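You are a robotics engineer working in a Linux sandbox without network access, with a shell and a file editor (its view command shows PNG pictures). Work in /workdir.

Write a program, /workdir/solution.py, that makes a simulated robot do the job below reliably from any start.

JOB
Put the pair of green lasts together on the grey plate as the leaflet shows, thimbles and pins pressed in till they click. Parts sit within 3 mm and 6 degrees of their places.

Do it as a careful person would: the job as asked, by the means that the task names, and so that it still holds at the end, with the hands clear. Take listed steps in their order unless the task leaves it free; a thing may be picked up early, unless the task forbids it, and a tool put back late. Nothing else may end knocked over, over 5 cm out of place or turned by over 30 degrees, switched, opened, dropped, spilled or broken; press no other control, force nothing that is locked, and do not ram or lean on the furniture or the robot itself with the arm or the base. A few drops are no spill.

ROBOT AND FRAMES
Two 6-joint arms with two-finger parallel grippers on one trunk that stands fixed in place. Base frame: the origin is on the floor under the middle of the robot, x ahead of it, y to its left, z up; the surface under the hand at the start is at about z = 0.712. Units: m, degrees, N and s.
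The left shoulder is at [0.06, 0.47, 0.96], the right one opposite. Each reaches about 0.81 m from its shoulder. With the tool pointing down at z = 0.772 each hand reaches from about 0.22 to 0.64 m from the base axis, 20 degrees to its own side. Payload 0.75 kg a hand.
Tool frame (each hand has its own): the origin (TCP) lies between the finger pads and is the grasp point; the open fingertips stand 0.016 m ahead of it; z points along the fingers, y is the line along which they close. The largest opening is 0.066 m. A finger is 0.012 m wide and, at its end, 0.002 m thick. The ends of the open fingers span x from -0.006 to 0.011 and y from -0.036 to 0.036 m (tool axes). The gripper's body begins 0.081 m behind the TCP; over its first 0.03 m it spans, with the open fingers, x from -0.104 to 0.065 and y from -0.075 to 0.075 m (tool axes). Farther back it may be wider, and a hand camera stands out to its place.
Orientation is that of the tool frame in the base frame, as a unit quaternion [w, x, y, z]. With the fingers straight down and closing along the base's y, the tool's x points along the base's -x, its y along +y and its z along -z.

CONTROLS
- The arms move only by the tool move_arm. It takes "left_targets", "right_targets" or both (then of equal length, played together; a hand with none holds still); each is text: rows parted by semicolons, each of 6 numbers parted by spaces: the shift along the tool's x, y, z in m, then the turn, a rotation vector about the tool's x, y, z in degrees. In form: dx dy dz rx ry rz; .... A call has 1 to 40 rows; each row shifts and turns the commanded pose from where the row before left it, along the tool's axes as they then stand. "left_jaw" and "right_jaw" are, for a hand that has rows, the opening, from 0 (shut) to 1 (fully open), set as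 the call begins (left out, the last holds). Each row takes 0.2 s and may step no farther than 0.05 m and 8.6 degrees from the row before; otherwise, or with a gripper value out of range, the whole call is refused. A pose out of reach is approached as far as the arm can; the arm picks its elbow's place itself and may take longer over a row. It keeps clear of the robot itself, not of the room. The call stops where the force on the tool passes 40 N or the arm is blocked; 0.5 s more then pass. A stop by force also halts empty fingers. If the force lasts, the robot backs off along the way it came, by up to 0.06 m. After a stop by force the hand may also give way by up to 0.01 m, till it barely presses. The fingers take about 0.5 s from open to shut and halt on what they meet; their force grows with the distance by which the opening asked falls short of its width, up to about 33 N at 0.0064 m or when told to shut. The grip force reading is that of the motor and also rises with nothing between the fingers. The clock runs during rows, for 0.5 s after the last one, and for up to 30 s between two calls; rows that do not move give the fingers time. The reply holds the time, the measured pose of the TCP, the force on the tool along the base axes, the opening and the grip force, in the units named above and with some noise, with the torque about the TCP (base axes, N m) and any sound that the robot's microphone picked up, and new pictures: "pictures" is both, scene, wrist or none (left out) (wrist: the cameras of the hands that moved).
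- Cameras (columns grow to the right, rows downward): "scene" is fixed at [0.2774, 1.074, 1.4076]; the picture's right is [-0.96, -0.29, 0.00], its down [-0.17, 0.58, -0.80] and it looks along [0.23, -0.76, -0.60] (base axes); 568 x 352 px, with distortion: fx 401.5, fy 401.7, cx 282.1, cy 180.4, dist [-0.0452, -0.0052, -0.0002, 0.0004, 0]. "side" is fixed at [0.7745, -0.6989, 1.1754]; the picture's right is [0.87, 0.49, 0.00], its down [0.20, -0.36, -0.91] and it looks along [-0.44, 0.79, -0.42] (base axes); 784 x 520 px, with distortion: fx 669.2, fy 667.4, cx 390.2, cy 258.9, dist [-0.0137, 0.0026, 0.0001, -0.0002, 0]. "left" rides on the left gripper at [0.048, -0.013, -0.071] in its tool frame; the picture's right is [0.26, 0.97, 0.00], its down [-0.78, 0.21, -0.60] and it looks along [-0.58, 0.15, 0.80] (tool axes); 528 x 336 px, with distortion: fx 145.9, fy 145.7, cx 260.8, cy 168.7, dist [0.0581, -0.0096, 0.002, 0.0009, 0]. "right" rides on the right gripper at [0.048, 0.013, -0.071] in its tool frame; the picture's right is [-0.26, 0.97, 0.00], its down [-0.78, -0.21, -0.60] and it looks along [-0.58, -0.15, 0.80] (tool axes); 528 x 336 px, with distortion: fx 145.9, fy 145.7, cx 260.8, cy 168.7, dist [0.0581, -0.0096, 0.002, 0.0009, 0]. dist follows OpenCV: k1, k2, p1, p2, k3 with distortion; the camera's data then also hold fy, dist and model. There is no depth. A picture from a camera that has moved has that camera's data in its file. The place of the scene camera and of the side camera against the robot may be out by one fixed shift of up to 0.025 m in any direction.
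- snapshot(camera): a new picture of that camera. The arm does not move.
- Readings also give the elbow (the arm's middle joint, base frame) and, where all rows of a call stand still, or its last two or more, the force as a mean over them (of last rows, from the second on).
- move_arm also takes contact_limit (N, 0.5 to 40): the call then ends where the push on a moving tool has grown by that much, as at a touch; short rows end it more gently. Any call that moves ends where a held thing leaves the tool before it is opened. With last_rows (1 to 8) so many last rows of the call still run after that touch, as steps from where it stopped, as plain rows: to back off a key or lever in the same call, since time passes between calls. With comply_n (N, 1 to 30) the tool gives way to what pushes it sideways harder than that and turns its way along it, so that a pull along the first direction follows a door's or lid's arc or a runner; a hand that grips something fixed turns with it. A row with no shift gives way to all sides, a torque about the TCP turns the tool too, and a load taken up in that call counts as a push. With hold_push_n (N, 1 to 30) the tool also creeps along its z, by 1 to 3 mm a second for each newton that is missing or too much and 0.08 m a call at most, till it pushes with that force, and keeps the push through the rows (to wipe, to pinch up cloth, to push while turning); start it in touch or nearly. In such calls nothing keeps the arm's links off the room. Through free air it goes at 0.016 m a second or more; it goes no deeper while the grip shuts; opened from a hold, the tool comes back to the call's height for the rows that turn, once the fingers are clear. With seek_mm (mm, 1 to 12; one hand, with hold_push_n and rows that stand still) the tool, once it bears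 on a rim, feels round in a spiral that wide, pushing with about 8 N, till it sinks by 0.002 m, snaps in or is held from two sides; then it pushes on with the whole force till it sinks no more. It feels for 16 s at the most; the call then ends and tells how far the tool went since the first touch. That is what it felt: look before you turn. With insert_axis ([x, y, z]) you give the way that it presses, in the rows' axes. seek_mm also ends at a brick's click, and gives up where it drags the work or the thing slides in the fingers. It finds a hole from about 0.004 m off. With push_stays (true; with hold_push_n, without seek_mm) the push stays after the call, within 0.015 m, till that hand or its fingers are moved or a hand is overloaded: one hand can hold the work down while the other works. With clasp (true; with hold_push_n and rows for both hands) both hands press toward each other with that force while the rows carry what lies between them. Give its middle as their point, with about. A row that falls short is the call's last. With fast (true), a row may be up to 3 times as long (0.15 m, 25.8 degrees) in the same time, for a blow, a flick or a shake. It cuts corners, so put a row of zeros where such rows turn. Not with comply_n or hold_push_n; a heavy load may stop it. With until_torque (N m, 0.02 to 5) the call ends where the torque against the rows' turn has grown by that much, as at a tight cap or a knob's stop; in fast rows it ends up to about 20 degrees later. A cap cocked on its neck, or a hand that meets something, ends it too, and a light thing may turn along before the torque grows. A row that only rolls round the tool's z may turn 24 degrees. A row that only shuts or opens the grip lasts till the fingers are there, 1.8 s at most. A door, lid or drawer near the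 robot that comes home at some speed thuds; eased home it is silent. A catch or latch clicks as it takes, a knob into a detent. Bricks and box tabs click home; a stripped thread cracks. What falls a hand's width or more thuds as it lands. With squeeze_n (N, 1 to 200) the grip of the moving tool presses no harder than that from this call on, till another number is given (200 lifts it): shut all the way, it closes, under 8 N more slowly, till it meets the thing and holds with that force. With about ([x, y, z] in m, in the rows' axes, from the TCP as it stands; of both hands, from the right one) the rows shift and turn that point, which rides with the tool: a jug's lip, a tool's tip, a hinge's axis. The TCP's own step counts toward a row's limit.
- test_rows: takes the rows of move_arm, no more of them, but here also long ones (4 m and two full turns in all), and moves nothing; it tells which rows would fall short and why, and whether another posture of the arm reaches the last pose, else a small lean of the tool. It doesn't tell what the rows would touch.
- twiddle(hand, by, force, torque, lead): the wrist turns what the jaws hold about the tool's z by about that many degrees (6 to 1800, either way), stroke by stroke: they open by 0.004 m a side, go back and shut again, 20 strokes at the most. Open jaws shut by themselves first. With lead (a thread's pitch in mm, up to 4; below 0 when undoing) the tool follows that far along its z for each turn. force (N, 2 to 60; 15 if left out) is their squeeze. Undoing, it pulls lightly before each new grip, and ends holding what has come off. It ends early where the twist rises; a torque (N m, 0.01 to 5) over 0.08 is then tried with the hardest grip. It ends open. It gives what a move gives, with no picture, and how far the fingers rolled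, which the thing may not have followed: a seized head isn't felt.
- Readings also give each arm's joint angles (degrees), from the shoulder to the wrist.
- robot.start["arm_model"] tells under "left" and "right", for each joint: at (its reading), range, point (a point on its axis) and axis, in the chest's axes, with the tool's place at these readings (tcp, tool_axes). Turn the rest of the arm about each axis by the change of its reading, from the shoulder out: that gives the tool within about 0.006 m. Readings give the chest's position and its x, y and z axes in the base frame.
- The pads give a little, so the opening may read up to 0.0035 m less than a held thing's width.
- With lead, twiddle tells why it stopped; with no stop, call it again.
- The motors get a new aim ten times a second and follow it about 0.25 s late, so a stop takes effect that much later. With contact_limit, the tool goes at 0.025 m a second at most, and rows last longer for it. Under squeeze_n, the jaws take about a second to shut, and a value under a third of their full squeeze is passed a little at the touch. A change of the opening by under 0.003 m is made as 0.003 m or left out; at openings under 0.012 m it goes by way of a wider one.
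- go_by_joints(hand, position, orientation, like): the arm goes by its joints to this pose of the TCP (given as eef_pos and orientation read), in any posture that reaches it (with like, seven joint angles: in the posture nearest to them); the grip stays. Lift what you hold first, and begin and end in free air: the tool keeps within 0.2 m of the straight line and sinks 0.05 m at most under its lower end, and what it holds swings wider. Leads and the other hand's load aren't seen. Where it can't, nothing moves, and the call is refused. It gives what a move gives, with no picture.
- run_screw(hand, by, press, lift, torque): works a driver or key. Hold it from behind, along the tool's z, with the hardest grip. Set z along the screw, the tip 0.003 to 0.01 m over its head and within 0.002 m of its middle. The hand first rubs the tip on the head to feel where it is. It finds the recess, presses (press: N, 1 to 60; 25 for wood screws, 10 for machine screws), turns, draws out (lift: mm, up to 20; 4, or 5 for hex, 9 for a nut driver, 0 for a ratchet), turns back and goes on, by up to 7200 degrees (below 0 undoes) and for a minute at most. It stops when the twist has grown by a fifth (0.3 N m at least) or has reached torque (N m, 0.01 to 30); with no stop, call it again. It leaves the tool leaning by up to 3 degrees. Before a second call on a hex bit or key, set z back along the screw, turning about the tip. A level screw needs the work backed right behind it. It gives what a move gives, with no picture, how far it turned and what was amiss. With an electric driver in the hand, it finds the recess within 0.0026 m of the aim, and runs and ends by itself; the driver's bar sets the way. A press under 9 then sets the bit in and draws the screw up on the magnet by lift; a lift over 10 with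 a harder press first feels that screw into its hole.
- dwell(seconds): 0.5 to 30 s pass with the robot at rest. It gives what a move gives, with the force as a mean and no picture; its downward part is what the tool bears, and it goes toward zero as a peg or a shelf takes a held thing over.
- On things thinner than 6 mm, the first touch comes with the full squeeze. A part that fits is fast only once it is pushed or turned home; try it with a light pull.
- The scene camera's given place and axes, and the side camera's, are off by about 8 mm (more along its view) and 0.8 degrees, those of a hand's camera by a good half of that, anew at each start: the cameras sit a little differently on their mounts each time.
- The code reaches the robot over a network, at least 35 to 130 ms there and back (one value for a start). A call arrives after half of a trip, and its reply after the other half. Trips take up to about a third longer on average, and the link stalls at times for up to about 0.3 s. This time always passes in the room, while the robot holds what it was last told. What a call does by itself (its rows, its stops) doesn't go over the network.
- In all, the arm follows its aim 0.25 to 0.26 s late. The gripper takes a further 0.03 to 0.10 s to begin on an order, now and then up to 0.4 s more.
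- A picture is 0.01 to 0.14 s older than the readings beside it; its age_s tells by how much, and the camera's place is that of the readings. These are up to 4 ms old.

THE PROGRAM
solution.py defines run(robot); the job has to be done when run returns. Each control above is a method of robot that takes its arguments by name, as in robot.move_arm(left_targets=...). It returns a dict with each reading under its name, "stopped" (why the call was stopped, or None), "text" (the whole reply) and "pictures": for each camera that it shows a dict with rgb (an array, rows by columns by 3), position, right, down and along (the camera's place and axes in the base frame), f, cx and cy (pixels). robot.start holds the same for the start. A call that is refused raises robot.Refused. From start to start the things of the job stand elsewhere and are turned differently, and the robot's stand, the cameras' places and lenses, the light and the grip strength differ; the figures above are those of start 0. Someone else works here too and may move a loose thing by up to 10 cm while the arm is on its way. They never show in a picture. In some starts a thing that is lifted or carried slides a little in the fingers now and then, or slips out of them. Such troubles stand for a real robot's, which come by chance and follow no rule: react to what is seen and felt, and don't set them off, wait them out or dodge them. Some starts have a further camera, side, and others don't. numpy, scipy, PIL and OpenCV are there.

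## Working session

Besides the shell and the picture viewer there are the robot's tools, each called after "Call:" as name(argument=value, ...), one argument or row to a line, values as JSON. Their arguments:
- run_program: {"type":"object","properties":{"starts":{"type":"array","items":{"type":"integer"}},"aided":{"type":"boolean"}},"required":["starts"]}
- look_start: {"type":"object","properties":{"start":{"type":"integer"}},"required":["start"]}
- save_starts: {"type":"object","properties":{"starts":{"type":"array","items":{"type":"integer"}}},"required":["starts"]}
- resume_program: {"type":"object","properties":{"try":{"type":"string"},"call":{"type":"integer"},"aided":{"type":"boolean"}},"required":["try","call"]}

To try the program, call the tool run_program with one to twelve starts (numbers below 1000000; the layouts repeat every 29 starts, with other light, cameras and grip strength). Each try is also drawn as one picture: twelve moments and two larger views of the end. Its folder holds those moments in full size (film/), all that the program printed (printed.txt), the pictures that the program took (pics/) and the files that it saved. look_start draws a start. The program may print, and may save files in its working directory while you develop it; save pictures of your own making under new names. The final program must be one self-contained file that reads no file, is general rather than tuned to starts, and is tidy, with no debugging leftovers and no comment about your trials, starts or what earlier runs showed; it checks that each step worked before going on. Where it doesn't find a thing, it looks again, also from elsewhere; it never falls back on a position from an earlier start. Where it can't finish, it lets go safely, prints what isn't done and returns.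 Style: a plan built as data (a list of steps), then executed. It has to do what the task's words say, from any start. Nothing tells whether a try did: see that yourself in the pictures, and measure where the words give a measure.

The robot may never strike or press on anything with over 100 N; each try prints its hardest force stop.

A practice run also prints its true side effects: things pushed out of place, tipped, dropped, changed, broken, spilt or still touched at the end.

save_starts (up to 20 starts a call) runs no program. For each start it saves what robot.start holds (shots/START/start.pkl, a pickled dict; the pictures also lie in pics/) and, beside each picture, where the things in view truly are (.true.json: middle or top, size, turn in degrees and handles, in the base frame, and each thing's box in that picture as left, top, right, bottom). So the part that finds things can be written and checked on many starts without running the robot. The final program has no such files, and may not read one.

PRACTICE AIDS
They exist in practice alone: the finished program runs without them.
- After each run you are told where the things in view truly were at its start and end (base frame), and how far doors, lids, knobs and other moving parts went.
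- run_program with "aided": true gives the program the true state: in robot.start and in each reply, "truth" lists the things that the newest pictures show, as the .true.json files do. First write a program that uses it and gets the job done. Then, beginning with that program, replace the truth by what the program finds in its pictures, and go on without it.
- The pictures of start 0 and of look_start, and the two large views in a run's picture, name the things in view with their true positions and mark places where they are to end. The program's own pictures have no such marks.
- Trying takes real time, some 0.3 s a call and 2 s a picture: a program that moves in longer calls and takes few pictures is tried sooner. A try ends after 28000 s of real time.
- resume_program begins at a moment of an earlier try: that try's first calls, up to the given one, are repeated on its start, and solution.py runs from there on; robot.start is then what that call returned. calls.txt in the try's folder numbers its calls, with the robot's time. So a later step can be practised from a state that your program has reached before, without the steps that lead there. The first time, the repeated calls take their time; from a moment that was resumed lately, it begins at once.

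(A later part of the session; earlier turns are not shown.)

Call:
run_program(
  starts=[290,291,292,293,294,295,296,297,298,299,300,301],
)

```text
start 290: the program ran to its end; ended at 1674 s after 939 calls; force stops 0; side effects: none; picture: runs/063_start290/film.png
truly, at the start (base frame, m): heel plate middle [0.535, 0.26, 0.718], turned 24.0 degrees; left last body middle [0.449, 0.161, 0.744], turned 1.0 degrees; left instep block middle [0.445, 0.239, 0.727], turned 3.0 degrees; heel plate middle [0.333, -0.005, 0.718], turned -8.0 degrees; right last body middle [0.422, -0.118, 0.744], turned 1.0 degrees; right instep block middle [0.457, -0.199, 0.727], turned 1.0 degrees; pair tie middle [0.4, 0.308, 0.734], turned -2.0 degrees; steel thimble middle [0.533, -0.179, 0.719], turned 14.0 degrees; brass pin middle [0.437, -0.306, 0.745], turned -101.0 degrees; steel thimble middle [0.324, -0.207, 0.719], turned 143.0 degrees; brass pin middle [0.48, -0.314, 0.745], turned -101.0 degrees; pin rack middle [0.459, -0.31, 0.723], turned -101.0 degrees; pairing plate middle [0.454, 0.02, 0.727], turned -90.0 degrees; tie rest middle [0.4, 0.308, 0.723], turned -2.0 degrees; heel strap middle [0.356, 0.404, 0.765], turned to 0.0 degrees (shut 0.0, open 150.0); right shoe last middle [0.407, 0.403, 0.748], turned -2.0 degrees
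truly, at the end (base frame, m): heel plate middle [0.403, 0.063, 0.728], turned -1.0 degrees; left last body middle [0.453, 0.061, 0.756], turned -1.0 degrees; left instep block middle [0.462, 0.063, 0.771], turned -1.0 degrees; heel plate middle [0.403, -0.023, 0.728], turned 1.0 degrees; right last body middle [0.454, -0.022, 0.756], turned 0.0 degrees; right instep block middle [0.462, -0.023, 0.771], turned 0.0 degrees; pair tie middle [0.413, 0.02, 0.788], turned 91.0 degrees; steel thimble middle [0.413, 0.063, 0.774], turned -173.0 degrees; brass pin middle [0.444, 0.062, 0.772], turned 46.0 degrees; steel thimble middle [0.413, -0.023, 0.774], turned 176.0 degrees; brass pin middle [0.444, -0.023, 0.772], turned 27.0 degrees; heel strap middle [0.356, 0.404, 0.765], turned to 0.0 degrees (shut 0.0, open 150.0); heel strap middle [0.356, 0.485, 0.765], turned to 0.0 degrees (shut 0.0, open 150.0); right shoe last middle [0.407, 0.403, 0.748], turned -2.0 degrees; tie rest middle [0.401, 0.307, 0.723], turned -2.0 degrees; right lasted sandal middle [0.407, 0.401, 0.747], turned -2.0 degrees
truly, parts that move: heel strap turns from 0 (shut) to 150 (open) degrees: 0 at the start, 0 to 0 on the way, 0 at the end; heel strap turns from 0 (shut) to 150 (open) degrees: 0 at the start, 0 to 0 on the way, 0 at the end; heel strap turns from 0 (shut) to 150 (open) degrees: 0 at the start, 0 to 0 on the way, 0 at the end
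Both lasts are put together and tied.

start 291: the program ran to its end; ended at 2160 s after 1102 calls; force stops 0; side effects: none; picture: runs/063_start291/film.png
truly, at the start (base frame, m): heel plate middle [0.416, 0.197, 0.718], turned 12.0 degrees; left last body middle [0.306, 0.176, 0.744], turned 3.0 degrees; left instep block middle [0.304, 0.252, 0.727], turned 0.0 degrees; heel plate middle [0.242, -0.218, 0.718], turned -160.0 degrees; right last body middle [0.375, -0.129, 0.744], turned 6.0 degrees; right instep block middle [0.324, -0.213, 0.727], turned 0.0 degrees; pair tie middle [0.373, 0.32, 0.734], turned -7.0 degrees; steel thimble middle [0.267, -0.339, 0.719], turned 91.0 degrees; brass pin middle [0.332, -0.275, 0.745], turned -90.0 degrees; steel thimble middle [0.243, -0.124, 0.719], turned -148.0 degrees; brass pin middle [0.376, -0.275, 0.745], turned -90.0 degrees; pairing plate middle [0.354, 0.02, 0.727], turned -90.0 degrees; pin rack middle [0.354, -0.275, 0.723], turned -90.0 degrees; tie rest middle [0.373, 0.32, 0.723], turned -7.0 degrees; right shoe last middle [0.585, 0.181, 0.749], turned 3.0 degrees; sandal upper middle [0.59, -0.07, 0.723], its own corners [[0.538, -0.157, 0.719], [0.665, -0.119, 0.719], [0.665, -0.021, 0.719], [0.523, 0.017, 0.719]], 100% lying open
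truly, at the end (base frame, m): heel plate middle [0.303, 0.062, 0.728], turned 1.0 degrees; left last body middle [0.353, 0.063, 0.756], turned 1.0 degrees; left instep block middle [0.362, 0.063, 0.771], turned 1.0 degrees; heel plate middle [0.304, -0.024, 0.728], turned 0.0 degrees; right last body middle [0.355, -0.023, 0.756], turned 0.0 degrees; right instep block middle [0.364, -0.024, 0.771], turned 0.0 degrees; pair tie middle [0.314, 0.019, 0.788], turned -88.0 degrees; steel thimble middle [0.315, -0.024, 0.774], turned -28.0 degrees; brass pin middle [0.346, -0.024, 0.772], turned 171.0 degrees; steel thimble middle [0.313, 0.063, 0.774], turned -163.0 degrees; brass pin middle [0.344, 0.063, 0.772], turned 180.0 degrees; heel strap middle [0.256, 0.404, 0.765], turned to 0.0 degrees (shut 0.0, open 150.0); right shoe last middle [0.307, 0.403, 0.748], turned -2.0 degrees; heel strap middle [0.256, 0.485, 0.765], turned to 0.0 degrees (shut 0.0, open 150.0); right lasted sandal middle [0.307, 0.401, 0.747], turned -2.0 degrees; left shoe last middle [0.307, 0.484, 0.748], turned 0.0 degrees
truly, parts that move: heel strap turns from 0 (shut) to 150 (open) degrees: 0 at the start, 0 to 0 on the way, 0 at the end; heel strap turns from 0 (shut) to 150 (open) degrees: 0 at the start, 0 to 0 on the way, 0 at the end; heel strap turns from 0 (shut) to 150 (open) degrees: 0 at the start, 0 to 0 on the way, 0 at the end
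Both lasts are put together and tied.

start 292: the program ran to its end; ended at 1818 s after 963 calls; force stops 0; side effects: none; picture: runs/063_start292/film.png
truly, at the start (base frame, m): heel plate middle [0.432, 0.351, 0.718], turned -136.0 degrees; left last body middle [0.442, 0.272, 0.744], turned -6.0 degrees; left instep block middle [0.347, 0.371, 0.727], turned 10.0 degrees; heel plate middle [0.383, -0.284, 0.718], turned 112.0 degrees; right last body middle [0.486, -0.062, 0.743], turned 95.0 degrees; right instep block middle [0.395, -0.085, 0.727], turned 14.0 degrees; pair tie middle [0.466, 0.409, 0.734], turned 5.0 degrees; steel thimble middle [0.485, -0.239, 0.719], turned -80.0 degrees; brass pin middle [0.451, -0.18, 0.745], turned -85.0 degrees; steel thimble middle [0.373, -0.01, 0.719], turned 120.0 degrees; brass pin middle [0.494, -0.177, 0.745], turned -85.0 degrees; pin rack middle [0.473, -0.178, 0.723], turned -85.0 degrees; heel strap middle [0.356, 0.504, 0.765], turned to 0.0 degrees (shut 0.0, open 150.0); tie rest middle [0.466, 0.409, 0.723], turned 5.0 degrees; right shoe last middle [0.407, 0.503, 0.748], turned -2.0 degrees; pairing plate middle [0.454, 0.12, 0.727], turned -90.0 degrees
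truly, at the end (base frame, m): left last body middle [0.453, 0.161, 0.755], turned -1.0 degrees; left instep block middle [0.462, 0.162, 0.771], turned -1.0 degrees; heel plate middle [0.403, 0.077, 0.728], turned 0.0 degrees; right last body middle [0.453, 0.078, 0.756], turned 1.0 degrees; right instep block middle [0.462, 0.077, 0.771], turned 1.0 degrees; pair tie middle [0.413, 0.119, 0.788], turned -90.0 degrees; steel thimble middle [0.413, 0.077, 0.774], turned -161.0 degrees; brass pin middle [0.444, 0.077, 0.773], turned -136.0 degrees; steel thimble middle [0.413, 0.163, 0.774], turned -173.0 degrees; brass pin middle [0.444, 0.162, 0.772], turned -120.0 degrees; heel strap middle [0.356, 0.504, 0.765], turned to 0.0 degrees (shut 0.0, open 150.0); right shoe last middle [0.407, 0.503, 0.748], turned -2.0 degrees; heel strap middle [0.356, 0.585, 0.765], turned to 0.0 degrees (shut 0.0, open 150.0); tie rest middle [0.465, 0.411, 0.723], turned 5.0 degrees; right lasted sandal middle [0.407, 0.501, 0.747], turned -2.0 degrees; left shoe last middle [0.407, 0.584, 0.748], turned 0.0 degrees
truly, parts that move: heel strap turns from 0 (shut) to 150 (open) degrees: 0 at the start, 0 to 0 on the way, 0 at the end; heel strap turns from 0 (shut) to 150 (open) degrees: 0 at the start, 0 to 0 on the way, 0 at the end; heel strap turns from 0 (shut) to 150 (open) degrees: 0 at the start, 0 to 0 on the way, 0 at the end
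Both lasts are put together and tied.

start 293: the program ran to its end; ended at 1758 s after 948 calls; force stops 0; side effects: none; picture: runs/063_start293/film.png
truly, at the start (base frame, m): heel plate middle [0.532, 0.302, 0.718], turned 38.0 degrees; left last body middle [0.432, 0.222, 0.744], turned -8.0 degrees; left instep block middle [0.367, 0.307, 0.727], turned -5.0 degrees; heel plate middle [0.483, -0.145, 0.718], turned 170.0 degrees; right last body middle [0.46, -0.068, 0.744], turned 1.0 degrees; right instep block middle [0.383, -0.161, 0.727], turned 1.0 degrees; pair tie middle [0.449, 0.364, 0.734], turned -1.0 degrees; steel thimble middle [0.42, -0.358, 0.719], turned 112.0 degrees; brass pin middle [0.457, -0.267, 0.745], turned -90.0 degrees; steel thimble middle [0.337, -0.236, 0.719], turned -152.0 degrees; brass pin middle [0.501, -0.267, 0.745], turned -90.0 degrees; tie rest middle [0.449, 0.364, 0.723], turned -1.0 degrees; pairing plate middle [0.454, 0.07, 0.727], turned -90.0 degrees; heel strap middle [0.356, 0.454, 0.765], turned to 0.0 degrees (shut 0.0, open 150.0); right shoe last middle [0.407, 0.453, 0.748], turned -2.0 degrees; right lasted sandal middle [0.407, 0.451, 0.747], turned -2.0 degrees
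truly, at the end (base frame, m): heel plate middle [0.404, 0.113, 0.728], turned 1.0 degrees; left last body middle [0.453, 0.112, 0.756], turned 1.0 degrees; left instep block middle [0.462, 0.113, 0.771], turned 1.0 degrees; heel plate middle [0.403, 0.027, 0.728], turned 0.0 degrees; right last body middle [0.453, 0.028, 0.756], turned 1.0 degrees; right instep block middle [0.462, 0.027, 0.771], turned 1.0 degrees; pair tie middle [0.413, 0.068, 0.788], turned -90.0 degrees; steel thimble middle [0.413, 0.026, 0.774], turned -70.0 degrees; brass pin middle [0.444, 0.113, 0.772], turned 26.0 degrees; steel thimble middle [0.413, 0.112, 0.774], turned -86.0 degrees; brass pin middle [0.444, 0.027, 0.772], turned 5.0 degrees; heel strap middle [0.356, 0.454, 0.765], turned to 0.0 degrees (shut 0.0, open 150.0); right shoe last middle [0.407, 0.453, 0.748], turned -2.0 degrees; heel strap middle [0.356, 0.535, 0.765], turned to 0.0 degrees (shut 0.0, open 150.0); right lasted sandal middle [0.407, 0.451, 0.747], turned -2.0 degrees; tie rest middle [0.449, 0.364, 0.723], turned -1.0 degrees
truly, parts that move: heel strap turns from 0 (shut) to 150 (open) degrees: 0 at the start, 0 to 0 on the way, 0 at the end; heel strap turns from 0 (shut) to 150 (open) degrees: 0 at the start, 0 to 0 on the way, 0 at the end; heel strap turns from 0 (shut) to 150 (open) degrees: 0 at the start, 0 to 0 on the way, 0 at the end; heel strap turns from 0 (shut) to 150 (open) degrees: 0 at the start, 0 to 0 on the way, 0 at the end
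Both lasts are put together and tied.

start 294: the program ran to its end; ended at 1552 s after 863 calls; force stops 0; side effects: none; picture: runs/063_start294/film.png
truly, at the start (base frame, m): heel plate middle [0.37, 0.257, 0.718], turned -9.0 degrees; left last body middle [0.301, 0.176, 0.744], turned 4.0 degrees; left instep block middle [0.295, 0.276, 0.727], turned 18.0 degrees; heel plate middle [0.265, -0.109, 0.718], turned 165.0 degrees; right last body middle [0.389, -0.143, 0.743], turned -1.0 degrees; right instep block middle [0.424, -0.38, 0.727], turned -14.0 degrees; pair tie middle [0.415, 0.331, 0.734], turned 0.0 degrees; steel thimble middle [0.251, -0.21, 0.719], turned 169.0 degrees; brass pin middle [0.332, -0.275, 0.745], turned -90.0 degrees; steel thimble middle [0.35, -0.219, 0.719], turned 159.0 degrees; brass pin middle [0.376, -0.275, 0.745], turned -90.0 degrees; pin rack middle [0.354, -0.275, 0.723], turned -90.0 degrees; tie rest middle [0.415, 0.331, 0.723], turned 0.0 degrees; heel strap middle [0.256, 0.404, 0.765], turned to 0.0 degrees (shut 0.0, open 150.0); pairing plate middle [0.354, 0.02, 0.727], turned -90.0 degrees; right shoe last middle [0.307, 0.403, 0.748], turned -2.0 degrees
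truly, at the end (base frame, m): heel plate middle [0.304, 0.062, 0.728], turned 0.0 degrees; left last body middle [0.355, 0.061, 0.755], turned 0.0 degrees; left instep block middle [0.363, 0.061, 0.771], turned 0.0 degrees; heel plate middle [0.303, -0.024, 0.728], turned 0.0 degrees; right last body middle [0.353, -0.023, 0.756], turned 0.0 degrees; right instep block middle [0.362, -0.025, 0.771], turned 0.0 degrees; pair tie middle [0.313, 0.018, 0.788], turned -90.0 degrees; steel thimble middle [0.314, 0.061, 0.774], turned -55.0 degrees; brass pin middle [0.344, -0.024, 0.772], turned 61.0 degrees; steel thimble middle [0.313, -0.024, 0.774], turned -74.0 degrees; brass pin middle [0.345, 0.061, 0.772], turned 72.0 degrees; heel strap middle [0.256, 0.404, 0.765], turned to 0.0 degrees (shut 0.0, open 150.0); right shoe last middle [0.307, 0.403, 0.748], turned -2.0 degrees; heel strap middle [0.256, 0.485, 0.765], turned to 0.0 degrees (shut 0.0, open 150.0); right lasted sandal middle [0.307, 0.401, 0.747], turned -2.0 degrees; left shoe last middle [0.307, 0.484, 0.748], turned 0.0 degrees
truly, parts that move: heel strap turns from 0 (shut) to 150 (open) degrees: 0 at the start, 0 to 0 on the way, 0 at the end; heel strap turns from 0 (shut) to 150 (open) degrees: 0 at the start, 0 to 0 on the way, 0 at the end; heel strap turns from 0 (shut) to 150 (open) degrees: 0 at the start, 0 to 0 on the way, 0 at the end
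Both lasts are put together and tied.

start 295: the program ran to its end; ended at 1589 s after 854 calls; force stops 0; side effects: none; picture: runs/063_start295/film.png
truly, at the start (base frame, m): heel plate middle [0.291, 0.067, 0.718], turned 39.0 degrees; left last body middle [0.421, 0.077, 0.744], turned 4.0 degrees; left instep block middle [0.443, 0.159, 0.727], turned 4.0 degrees; heel plate middle [0.461, -0.327, 0.718], turned -94.0 degrees; right last body middle [0.404, -0.231, 0.744], turned 0.0 degrees; right instep block middle [0.289, -0.302, 0.727], turned -91.0 degrees; pair tie middle [0.377, 0.226, 0.734], turned 6.0 degrees; steel thimble middle [0.395, -0.524, 0.719], turned -152.0 degrees; brass pin middle [0.389, -0.41, 0.745], turned -85.0 degrees; steel thimble middle [0.383, -0.313, 0.719], turned 172.0 degrees; brass pin middle [0.433, -0.406, 0.745], turned -85.0 degrees; pin rack middle [0.411, -0.408, 0.723], turned -85.0 degrees; pairing plate middle [0.404, -0.08, 0.727], turned -90.0 degrees; right insole middle [0.63, -0.33, 0.72], turned 0.0 degrees; tie rest middle [0.377, 0.226, 0.723], turned 6.0 degrees; heel strap middle [0.306, 0.304, 0.765], turned to 0.0 degrees (shut 0.0, open 150.0)
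truly, at the end (base frame, m): heel plate middle [0.353, -0.036, 0.728], turned 0.0 degrees; left last body middle [0.403, -0.037, 0.756], turned 1.0 degrees; left instep block middle [0.412, -0.036, 0.771], turned 0.0 degrees; heel plate middle [0.353, -0.123, 0.728], turned -1.0 degrees; right last body middle [0.403, -0.122, 0.756], turned 0.0 degrees; right instep block middle [0.413, -0.123, 0.771], turned -1.0 degrees; pair tie middle [0.362, -0.08, 0.788], turned 90.0 degrees; steel thimble middle [0.363, -0.123, 0.774], turned -1.0 degrees; brass pin middle [0.394, -0.123, 0.772], turned 151.0 degrees; steel thimble middle [0.363, -0.036, 0.774], turned -162.0 degrees; brass pin middle [0.394, -0.036, 0.772], turned -176.0 degrees; heel strap middle [0.306, 0.385, 0.765], turned to 0.0 degrees (shut 0.0, open 150.0); heel strap middle [0.306, 0.304, 0.765], turned to 0.0 degrees (shut 0.0, open 150.0); heel strap middle [0.299, 0.491, 0.765], turned to 0.0 degrees (shut 0.0, open 150.0); left shoe last middle [0.357, 0.384, 0.748], turned 0.0 degrees; right shoe last middle [0.357, 0.303, 0.748], turned -2.0 degrees
truly, parts that move: heel strap turns from 0 (shut) to 150 (open) degrees: 0 at the start, 0 to 0 on the way, 0 at the end; heel strap turns from 0 (shut) to 150 (open) degrees: 0 at the start, 0 to 0 on the way, 0 at the end; heel strap turns from 0 (shut) to 150 (open) degrees: 0 at the start, 0 to 0 on the way, 0 at the end; heel strap turns from 0 (shut) to 150 (open) degrees: 0 at the start, 0 to 0 on the way, 0 at the end; heel strap turns from 0 (shut) to 150 (open) degrees: 0 at the start, 0 to 0 on the way, 0 at the end
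Both lasts are put together and tied.

start 296: the program ran to its end; ended at 1772 s after 936 calls; force stops 0; side effects: none; picture: runs/063_start296/film.png
truly, at the start (base frame, m): heel plate middle [0.46, 0.195, 0.718], turned -2.0 degrees; left last body middle [0.431, 0.125, 0.744], turned -2.0 degrees; left instep block middle [0.31, 0.182, 0.727], turned -77.0 degrees; heel plate middle [0.439, -0.409, 0.718], turned 120.0 degrees; right last body middle [0.367, -0.178, 0.744], turned 6.0 degrees; right instep block middle [0.365, -0.256, 0.727], turned 2.0 degrees; pair tie middle [0.366, 0.262, 0.734], turned 11.0 degrees; steel thimble middle [0.287, -0.4, 0.719], turned -95.0 degrees; brass pin middle [0.379, -0.329, 0.745], turned -89.0 degrees; steel thimble middle [0.316, -0.436, 0.719], turned 98.0 degrees; brass pin middle [0.423, -0.328, 0.745], turned -89.0 degrees; pin rack middle [0.401, -0.329, 0.723], turned -89.0 degrees; pairing plate middle [0.404, -0.03, 0.727], turned -90.0 degrees; tie rest middle [0.366, 0.262, 0.723], turned 11.0 degrees; heel strap middle [0.306, 0.354, 0.765], turned to 0.0 degrees (shut 0.0, open 150.0); right shoe last middle [0.357, 0.353, 0.748], turned -2.0 degrees
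truly, at the end (base frame, m): heel plate middle [0.353, 0.013, 0.728], turned -1.0 degrees; left last body middle [0.403, 0.011, 0.755], turned -1.0 degrees; left instep block middle [0.412, 0.012, 0.771], turned -1.0 degrees; right last body middle [0.404, -0.074, 0.756], turned -1.0 degrees; right instep block middle [0.413, -0.075, 0.771], turned -2.0 degrees; pair tie middle [0.363, -0.031, 0.788], turned 91.0 degrees; steel thimble middle [0.363, -0.073, 0.774], turned 16.0 degrees; brass pin middle [0.394, -0.074, 0.772], turned 173.0 degrees; steel thimble middle [0.363, 0.013, 0.774], turned -117.0 degrees; brass pin middle [0.394, 0.012, 0.772], turned 178.0 degrees; heel strap middle [0.306, 0.354, 0.765], turned to 0.0 degrees (shut 0.0, open 150.0); heel strap middle [0.306, 0.435, 0.765], turned to 0.0 degrees (shut 0.0, open 150.0); right shoe last middle [0.357, 0.353, 0.748], turned -2.0 degrees; left shoe last middle [0.357, 0.434, 0.748], turned 0.0 degrees; right lasted sandal middle [0.357, 0.351, 0.747], turned -2.0 degrees; heel strap middle [0.299, 0.541, 0.765], turned to 0.0 degrees (shut 0.0, open 150.0)
truly, parts that move: heel strap turns from 0 (shut) to 150 (open) degrees: 0 at the start, 0 to 0 on the way, 0 at the end; heel strap turns from 0 (shut) to 150 (open) degrees: 0 at the start, 0 to 0 on the way, 0 at the end; heel strap turns from 0 (shut) to 150 (open) degrees: 0 at the start, 0 to 0 on the way, 0 at the end; heel strap turns from 0 (shut) to 150 (open) degrees: 0 at the start, 0 to 0 on the way, 0 at the end
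To fit the left thimble: the right arm was stopped: stopped in row 5 (right hand): the held thing left the tool; the commanded pose is now the measured one
Both lasts are put together and tied.

start 297: the program ran to its end; ended at 1818 s after 1002 calls; force stops 0; side effects: none; picture: runs/063_start297/film.png
truly, at the start (base frame, m): heel plate middle [0.519, 0.287, 0.718], turned -144.0 degrees; left last body middle [0.444, 0.165, 0.744], turned -3.0 degrees; left instep block middle [0.419, 0.247, 0.727], turned 15.0 degrees; heel plate middle [0.54, -0.213, 0.718], turned -47.0 degrees; right last body middle [0.464, -0.124, 0.743], turned -174.0 degrees; right instep block middle [0.507, -0.316, 0.727], turned -80.0 degrees; pair tie middle [0.421, 0.312, 0.734], turned -6.0 degrees; steel thimble middle [0.343, -0.169, 0.719], turned 158.0 degrees; brass pin middle [0.389, -0.241, 0.745], turned -88.0 degrees; steel thimble middle [0.443, -0.337, 0.719], turned 127.0 degrees; brass pin middle [0.433, -0.24, 0.745], turned -88.0 degrees; tie rest middle [0.421, 0.312, 0.723], turned -6.0 degrees; heel strap middle [0.356, 0.404, 0.765], turned to 0.0 degrees (shut 0.0, open 150.0); right shoe last middle [0.407, 0.403, 0.748], turned -2.0 degrees; right lasted sandal middle [0.407, 0.401, 0.747], turned -2.0 degrees; heel strap middle [0.356, 0.485, 0.765], turned to 0.0 degrees (shut 0.0, open 150.0)
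truly, at the end (base frame, m): heel plate middle [0.403, 0.063, 0.728], turned 0.0 degrees; left last body middle [0.453, 0.062, 0.756], turned 0.0 degrees; left instep block middle [0.462, 0.063, 0.771], turned 0.0 degrees; heel plate middle [0.403, -0.024, 0.728], turned 0.0 degrees; right last body middle [0.453, -0.024, 0.755], turned -1.0 degrees; right instep block middle [0.463, -0.025, 0.771], turned -1.0 degrees; pair tie middle [0.413, 0.019, 0.788], turned -90.0 degrees; steel thimble middle [0.412, 0.063, 0.774], turned -63.0 degrees; brass pin middle [0.444, -0.025, 0.772], turned 149.0 degrees; steel thimble middle [0.413, -0.024, 0.774], turned -145.0 degrees; brass pin middle [0.443, 0.063, 0.772], turned -175.0 degrees; heel strap middle [0.356, 0.404, 0.765], turned to 0.0 degrees (shut 0.0, open 150.0); heel strap middle [0.356, 0.485, 0.765], turned to 0.0 degrees (shut 0.0, open 150.0); right shoe last middle [0.407, 0.403, 0.748], turned -2.0 degrees; left shoe last middle [0.407, 0.484, 0.748], turned 0.0 degrees; right lasted sandal middle [0.407, 0.401, 0.747], turned -2.0 degrees
truly, parts that move: heel strap turns from 0 (shut) to 150 (open) degrees: 0 at the start, 0 to 0 on the way, 0 at the end; heel strap turns from 0 (shut) to 150 (open) degrees: 0 at the start, 0 to 0 on the way, 0 at the end; heel strap turns from 0 (shut) to 150 (open) degrees: 0 at the start, 0 to 0 on the way, 0 at the end
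Both lasts are put together and tied.

start 298: the program ran to its end; ended at 1627 s after 907 calls; force stops 0; side effects: none; picture: runs/063_start298/film.png
truly, at the start (base frame, m): heel plate middle [0.389, 0.295, 0.718], turned 147.0 degrees; left last body middle [0.41, 0.216, 0.744], turned -2.0 degrees; left instep block middle [0.291, 0.231, 0.727], turned 99.0 degrees; heel plate middle [0.314, -0.336, 0.718], turned 55.0 degrees; right last body middle [0.38, -0.106, 0.743], turned 9.0 degrees; right instep block middle [0.453, -0.29, 0.727], turned -149.0 degrees; pair tie middle [0.403, 0.364, 0.734], turned 2.0 degrees; steel thimble middle [0.337, -0.269, 0.719], turned -113.0 degrees; brass pin middle [0.412, -0.212, 0.745], turned -88.0 degrees; steel thimble middle [0.27, -0.175, 0.719], turned 85.0 degrees; brass pin middle [0.456, -0.21, 0.745], turned -88.0 degrees; pin rack middle [0.434, -0.211, 0.723], turned -88.0 degrees; pairing plate middle [0.404, 0.07, 0.727], turned -90.0 degrees; tie rest middle [0.403, 0.364, 0.723], turned 2.0 degrees; right shoe last middle [0.636, 0.231, 0.749], turned 3.0 degrees; heel strap middle [0.306, 0.454, 0.765], turned to 0.0 degrees (shut 0.0, open 150.0)
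truly, at the end (base frame, m): heel plate middle [0.353, 0.113, 0.728], turned -1.0 degrees; left last body middle [0.404, 0.111, 0.756], turned -1.0 degrees; left instep block middle [0.413, 0.111, 0.771], turned -1.0 degrees; heel plate middle [0.354, 0.026, 0.728], turned 0.0 degrees; right last body middle [0.405, 0.026, 0.755], turned 0.0 degrees; right instep block middle [0.414, 0.025, 0.771], turned 0.0 degrees; pair tie middle [0.364, 0.068, 0.788], turned -89.0 degrees; steel thimble middle [0.364, 0.025, 0.774], turned -85.0 degrees; brass pin middle [0.395, 0.026, 0.772], turned 177.0 degrees; steel thimble middle [0.363, 0.112, 0.774], turned -20.0 degrees; brass pin middle [0.394, 0.111, 0.772], turned -149.0 degrees; heel strap middle [0.306, 0.454, 0.765], turned to 0.0 degrees (shut 0.0, open 150.0); right shoe last middle [0.357, 0.453, 0.748], turned -2.0 degrees; heel strap middle [0.306, 0.535, 0.765], turned to 0.0 degrees (shut 0.0, open 150.0); right lasted sandal middle [0.357, 0.451, 0.747], turned -2.0 degrees; tie rest middle [0.405, 0.364, 0.723], turned 2.0 degrees
truly, parts that move: heel strap turns from 0 (shut) to 150 (open) degrees: 0 at the start, 0 to 0 on the way, 0 at the end; heel strap turns from 0 (shut) to 150 (open) degrees: 0 at the start, 0 to 0 on the way, 0 at the end; heel strap turns from 0 (shut) to 150 (open) degrees: 0 at the start, 0 to 0 on the way, 0 at the end
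Both lasts are put together and tied.

start 299: the program ran to its end; ended at 1738 s after 958 calls; force stops 0; side effects: none; picture: runs/063_start299/film.png
truly, at the start (base frame, m): heel plate middle [0.523, 0.237, 0.718], turned 35.0 degrees; left last body middle [0.438, 0.162, 0.744], turned 2.0 degrees; left instep block middle [0.378, 0.25, 0.727], turned 1.0 degrees; heel plate middle [0.54, -0.189, 0.718], turned -20.0 degrees; right last body middle [0.415, -0.127, 0.744], turned 0.0 degrees; right instep block middle [0.555, -0.376, 0.727], turned 97.0 degrees; pair tie middle [0.468, 0.314, 0.734], turned 5.0 degrees; steel thimble middle [0.39, -0.193, 0.719], turned 172.0 degrees; brass pin middle [0.411, -0.29, 0.745], turned -88.0 degrees; steel thimble middle [0.455, -0.412, 0.719], turned -173.0 degrees; brass pin middle [0.455, -0.289, 0.745], turned -88.0 degrees; pairing plate middle [0.454, 0.02, 0.727], turned -90.0 degrees; pin rack middle [0.433, -0.289, 0.723], turned -88.0 degrees; tie rest middle [0.468, 0.314, 0.723], turned 5.0 degrees; heel strap middle [0.356, 0.404, 0.765], turned to 0.0 degrees (shut 0.0, open 150.0); right shoe last middle [0.407, 0.403, 0.748], turned -2.0 degrees
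truly, at the end (base frame, m): heel plate middle [0.403, 0.063, 0.728], turned 1.0 degrees; left last body middle [0.453, 0.062, 0.756], turned 1.0 degrees; left instep block middle [0.462, 0.063, 0.771], turned 1.0 degrees; heel plate middle [0.403, -0.024, 0.728], turned -1.0 degrees; right last body middle [0.453, -0.024, 0.756], turned -2.0 degrees; right instep block middle [0.462, -0.025, 0.771], turned -2.0 degrees; pair tie middle [0.413, 0.02, 0.788], turned 91.0 degrees; steel thimble middle [0.413, 0.063, 0.774], turned -142.0 degrees; brass pin middle [0.444, -0.024, 0.772], turned 157.0 degrees; steel thimble middle [0.413, -0.023, 0.774], turned 166.0 degrees; brass pin middle [0.444, 0.063, 0.772], turned 38.0 degrees; heel strap middle [0.356, 0.404, 0.765], turned to 0.0 degrees (shut 0.0, open 150.0); heel strap middle [0.356, 0.485, 0.765], turned to 0.0 degrees (shut 0.0, open 150.0); right shoe last middle [0.407, 0.403, 0.748], turned -2.0 degrees; right lasted sandal middle [0.407, 0.401, 0.747], turned -2.0 degrees; left shoe last middle [0.407, 0.484, 0.748], turned 0.0 degrees
truly, parts that move: heel strap turns from 0 (shut) to 150 (open) degrees: 0 at the start, 0 to 0 on the way, 0 at the end; heel strap turns from 0 (shut) to 150 (open) degrees: 0 at the start, 0 to 0 on the way, 0 at the end; heel strap turns from 0 (shut) to 150 (open) degrees: 0 at the start, 0 to 0 on the way, 0 at the end
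Both lasts are put together and tied.

start 300: the program ran to its end; ended at 1586 s after 850 calls; force stops 0; side effects: none; picture: runs/063_start300/film.png
truly, at the start (base frame, m): heel plate middle [0.446, 0.21, 0.718], turned -65.0 degrees; left last body middle [0.436, 0.125, 0.744], turned 11.0 degrees; left instep block middle [0.345, 0.233, 0.727], turned 11.0 degrees; heel plate middle [0.311, -0.164, 0.718], turned -70.0 degrees; right last body middle [0.433, -0.226, 0.744], turned 19.0 degrees; right instep block middle [0.337, -0.403, 0.727], turned 48.0 degrees; pair tie middle [0.47, 0.269, 0.734], turned 0.0 degrees; steel thimble middle [0.307, -0.25, 0.719], turned 118.0 degrees; brass pin middle [0.382, -0.325, 0.745], turned -90.0 degrees; steel thimble middle [0.408, -0.405, 0.719], turned -141.0 degrees; brass pin middle [0.426, -0.325, 0.745], turned -90.0 degrees; pairing plate middle [0.404, -0.03, 0.727], turned -90.0 degrees; pin rack middle [0.404, -0.325, 0.723], turned -90.0 degrees; heel strap middle [0.306, 0.354, 0.765], turned to 0.0 degrees (shut 0.0, open 150.0); tie rest middle [0.47, 0.269, 0.723], turned 0.0 degrees; right shoe last middle [0.357, 0.353, 0.748], turned -2.0 degrees
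truly, at the end (base frame, m): heel plate middle [0.354, 0.012, 0.728], turned 2.0 degrees; left last body middle [0.405, 0.012, 0.756], turned 1.0 degrees; left instep block middle [0.415, 0.013, 0.771], turned 2.0 degrees; heel plate middle [0.354, -0.074, 0.728], turned -1.0 degrees; right last body middle [0.404, -0.072, 0.756], turned 2.0 degrees; right instep block middle [0.413, -0.073, 0.771], turned 1.0 degrees; pair tie middle [0.365, -0.032, 0.788], turned -91.0 degrees; steel thimble middle [0.365, 0.012, 0.774], turned -112.0 degrees; brass pin middle [0.395, -0.073, 0.772], turned 61.0 degrees; brass pin middle [0.396, 0.012, 0.772], turned 69.0 degrees; heel strap middle [0.306, 0.354, 0.765], turned to 0.0 degrees (shut 0.0, open 150.0); heel strap middle [0.306, 0.435, 0.765], turned to 0.0 degrees (shut 0.0, open 150.0); right shoe last middle [0.357, 0.353, 0.748], turned -2.0 degrees; left shoe last middle [0.357, 0.434, 0.748], turned 0.0 degrees; right lasted sandal middle [0.357, 0.351, 0.747], turned -2.0 degrees; heel strap middle [0.299, 0.541, 0.765], turned to 0.0 degrees (shut 0.0, open 150.0)
truly, parts that move: heel strap turns from 0 (shut) to 150 (open) degrees: 0 at the start, 0 to 0 on the way, 0 at the end; heel strap turns from 0 (shut) to 150 (open) degrees: 0 at the start, 0 to 0 on the way, 0 at the end; heel strap turns from 0 (shut) to 150 (open) degrees: 0 at the start, 0 to 0 on the way, 0 at the end; heel strap turns from 0 (shut) to 150 (open) degrees: 0 at the start, 0 to 0 on the way, 0 at the end
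Both lasts are put together and tied.

start 301: the program ran to its end; ended at 1939 s after 1029 calls; force stops 0; side effects: none; picture: runs/063_start301/film.png
truly, at the start (base frame, m): heel plate middle [0.452, 0.287, 0.718], turned -169.0 degrees; left last body middle [0.365, 0.175, 0.744], turned 2.0 degrees; left instep block middle [0.384, 0.25, 0.727], turned 2.0 degrees; heel plate middle [0.438, -0.22, 0.718], turned -11.0 degrees; right last body middle [0.3, -0.161, 0.743], turned 16.0 degrees; right instep block middle [0.329, -0.351, 0.727], turned 138.0 degrees; pair tie middle [0.278, 0.302, 0.734], turned -1.0 degrees; steel thimble middle [0.425, -0.125, 0.719], turned -114.0 degrees; brass pin middle [0.332, -0.275, 0.745], turned -90.0 degrees; steel thimble middle [0.244, -0.26, 0.719], turned 155.0 degrees; brass pin middle [0.376, -0.275, 0.745], turned -90.0 degrees; right shoe last middle [0.585, 0.181, 0.749], turned 3.0 degrees; left shoe last middle [0.59, 0.089, 0.749], turned -3.0 degrees; tie rest middle [0.278, 0.302, 0.723], turned -1.0 degrees; pairing plate middle [0.354, 0.02, 0.727], turned -90.0 degrees; pin rack middle [0.354, -0.275, 0.723], turned -90.0 degrees
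truly, at the end (base frame, m): heel plate middle [0.303, 0.062, 0.728], turned 0.0 degrees; left last body middle [0.353, 0.061, 0.755], turned -1.0 degrees; left instep block middle [0.362, 0.062, 0.771], turned 0.0 degrees; heel plate middle [0.303, -0.023, 0.728], turned 0.0 degrees; right last body middle [0.353, -0.024, 0.756], turned -2.0 degrees; right instep block middle [0.363, -0.024, 0.771], turned -1.0 degrees; pair tie middle [0.313, 0.019, 0.788], turned 90.0 degrees; steel thimble middle [0.313, 0.062, 0.774], turned -70.0 degrees; brass pin middle [0.344, -0.024, 0.772], turned 60.0 degrees; brass pin middle [0.344, 0.062, 0.772], turned 167.0 degrees; heel strap middle [0.256, 0.404, 0.765], turned to 0.0 degrees (shut 0.0, open 150.0); right shoe last middle [0.307, 0.403, 0.748], turned -2.0 degrees; heel strap middle [0.256, 0.485, 0.765], turned to 0.0 degrees (shut 0.0, open 150.0); right lasted sandal middle [0.307, 0.401, 0.747], turned -2.0 degrees; tie rest middle [0.278, 0.303, 0.723], turned 0.0 degrees; left shoe last middle [0.307, 0.484, 0.748], turned 0.0 degrees
truly, parts that move: heel strap turns from 0 (shut) to 150 (open) degrees: 0 at the start, 0 to 0 on the way, 0 at the end; heel strap turns from 0 (shut) to 150 (open) degrees: 0 at the start, 0 to 0 on the way, 0 at the end; heel strap turns from 0 (shut) to 150 (open) degrees: 0 at the start, 0 to 0 on the way, 0 at the end; heel strap turns from 0 (shut) to 150 (open) degrees: 0 at the start, 0 to 0 on the way, 0 at the end
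Both lasts are put together and tied.
```

```bash
cd /workdir && cat tmp/endv.py && python3 tmp/endv.py 063; ls runs/063_start300/ runs/063_start300/film | head -40
```

```text
import sys,glob,cv2,numpy as np,json
ims=[]
for d in sorted(glob.glob(f'/workdir/runs/{sys.argv[1]}_*')):
    F=sorted((int(f.split('/')[-1].split('_')[0]),f) for f in glob.glob(d+'/pics/*.png'))
    im=cv2.imread(F[-2][1])[0:200,120:400]; im=cv2.resize(im,None,fx=1.15,fy=1.15,interpolation=cv2.INTER_CUBIC); cv2.putText(im,d[-3:],(4,16),0,0.6,(0,0,255),2); ims.append(im)
ims+=[ims[0]*0]*(-len(ims)%4); cv2.imwrite('/workdir/tmp/g.png',np.vstack([np.hstack(ims[i:i+4]) for i in range(0,len(ims),4)]))
runs/063_start300/:
calls.txt
film
film.png
pics
printed.txt
solution.py

runs/063_start300/film:
00_0s.png
01_41s.png
02_94s.png
03_135s.png
04_236s.png
05_378s.png
06_527s.png
07_819s.png
08_956s.png
09_1117s.png
10_1378s.png
11_1586s.png
```

View /workdir/tmp/g.png

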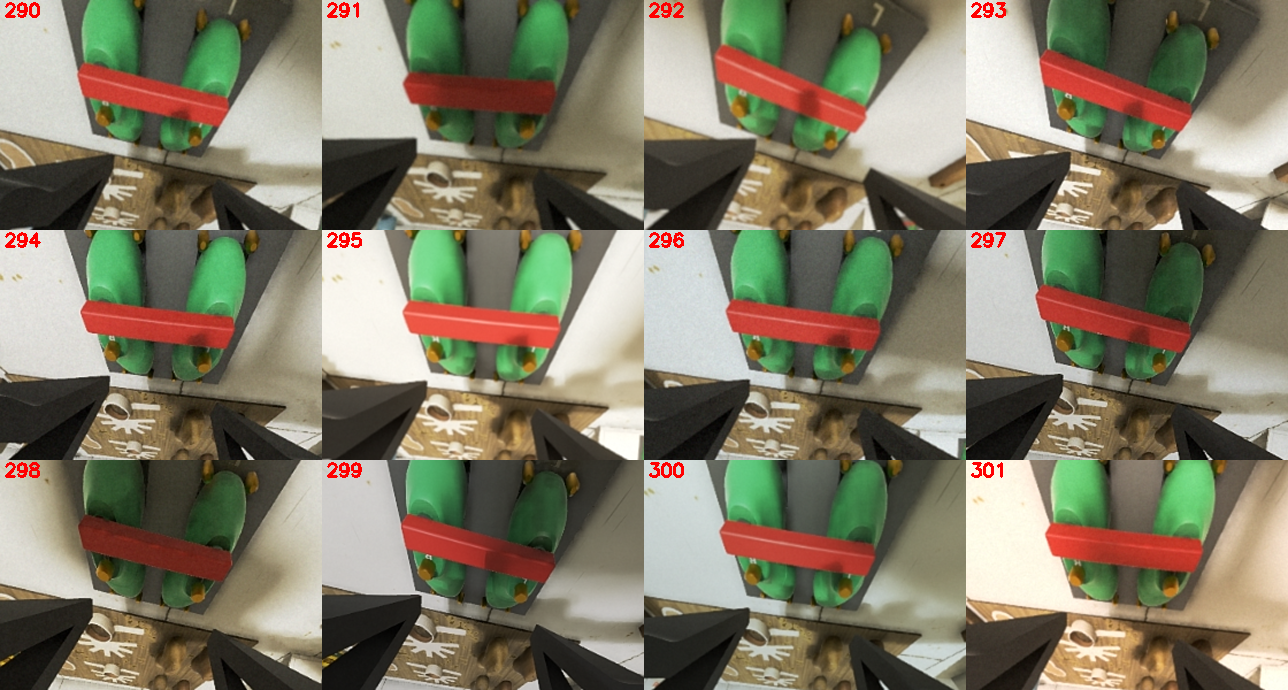

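View /workdir/runs/063_start300/film.png

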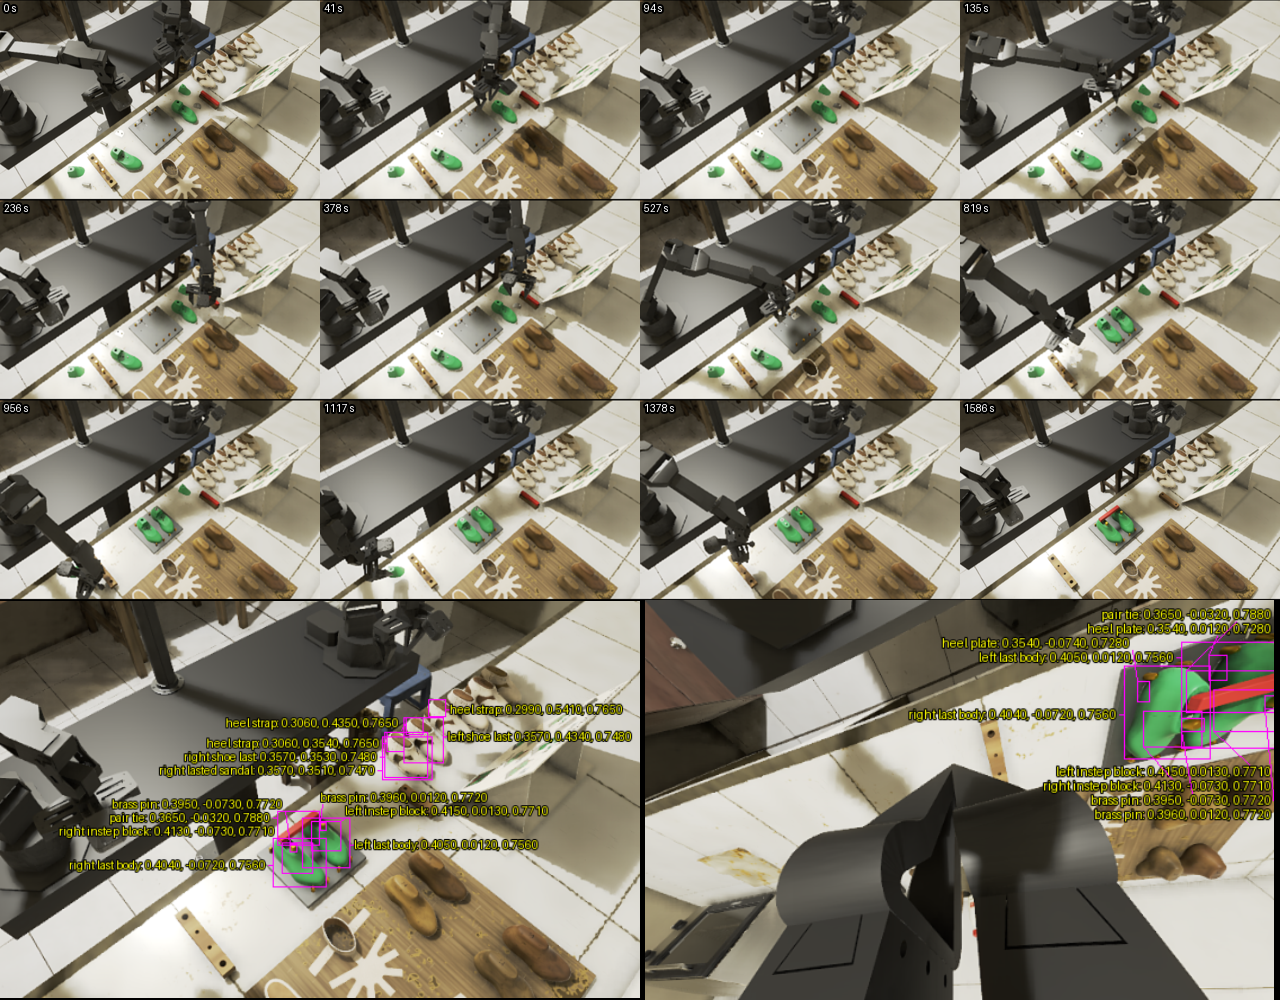

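```bash
cd /workdir && head -c 600 runs/063_start300/calls.txt; echo; for d in runs/063_*; do echo $d $(grep -ci click $d/calls.txt) $(grep -c seek_mm $d/calls.txt) $(grep -c hold_push $d/calls.txt); done; grep -n -i "click" solution.py | head -20
```

```text
1 1.7 s go_by_joints
2 3.2 s go_by_joints
3 10.3 s move_arm
4 11.1 s move_arm
5 13.0 s move_arm
6 13.7 s move_arm
7 16.6 s move_arm
8 17.4 s move_arm
9 22.4 s move_arm
10 23.2 s move_arm
11 28.2 s move_arm
12 29.0 s move_arm
13 34.9 s move_arm
14 35.7 s move_arm
15 41.2 s move_arm
16 42.0 s move_arm
17 47.2 s move_arm
18 48.0 s move_arm
19 53.5 s move_arm
20 54.3 s move_arm
21 59.3 s move_arm
22 60.1 s move_arm
23 67.6 s move_arm
24 68.4 s move_arm
25 73.4 s move_arm
26 74.2 s move_arm
27 77.8 s move_arm
28 78.6 s move_arm
29 81.7 s move_arm
30 82.5 s move_arm
31 85.0 s move_arm
32 85.8 s move
runs/063_start290 0 0 0
runs/063_start291 0 0 0
runs/063_start292 0 0 0
runs/063_start293 0 0 0
runs/063_start294 0 0 0
runs/063_start295 0 0 0
runs/063_start296 0 0 0
runs/063_start297 0 0 0
runs/063_start298 0 0 0
runs/063_start299 0 0 0
runs/063_start300 0 0 0
runs/063_start301 0 0 0
782:        self.snaps += any(word in str(reply.get("heard")) for word in ("snap", "click"))
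2252:    """Pushes a thimble or a pin home with the fingertips. Tells whether it has clicked."""
```

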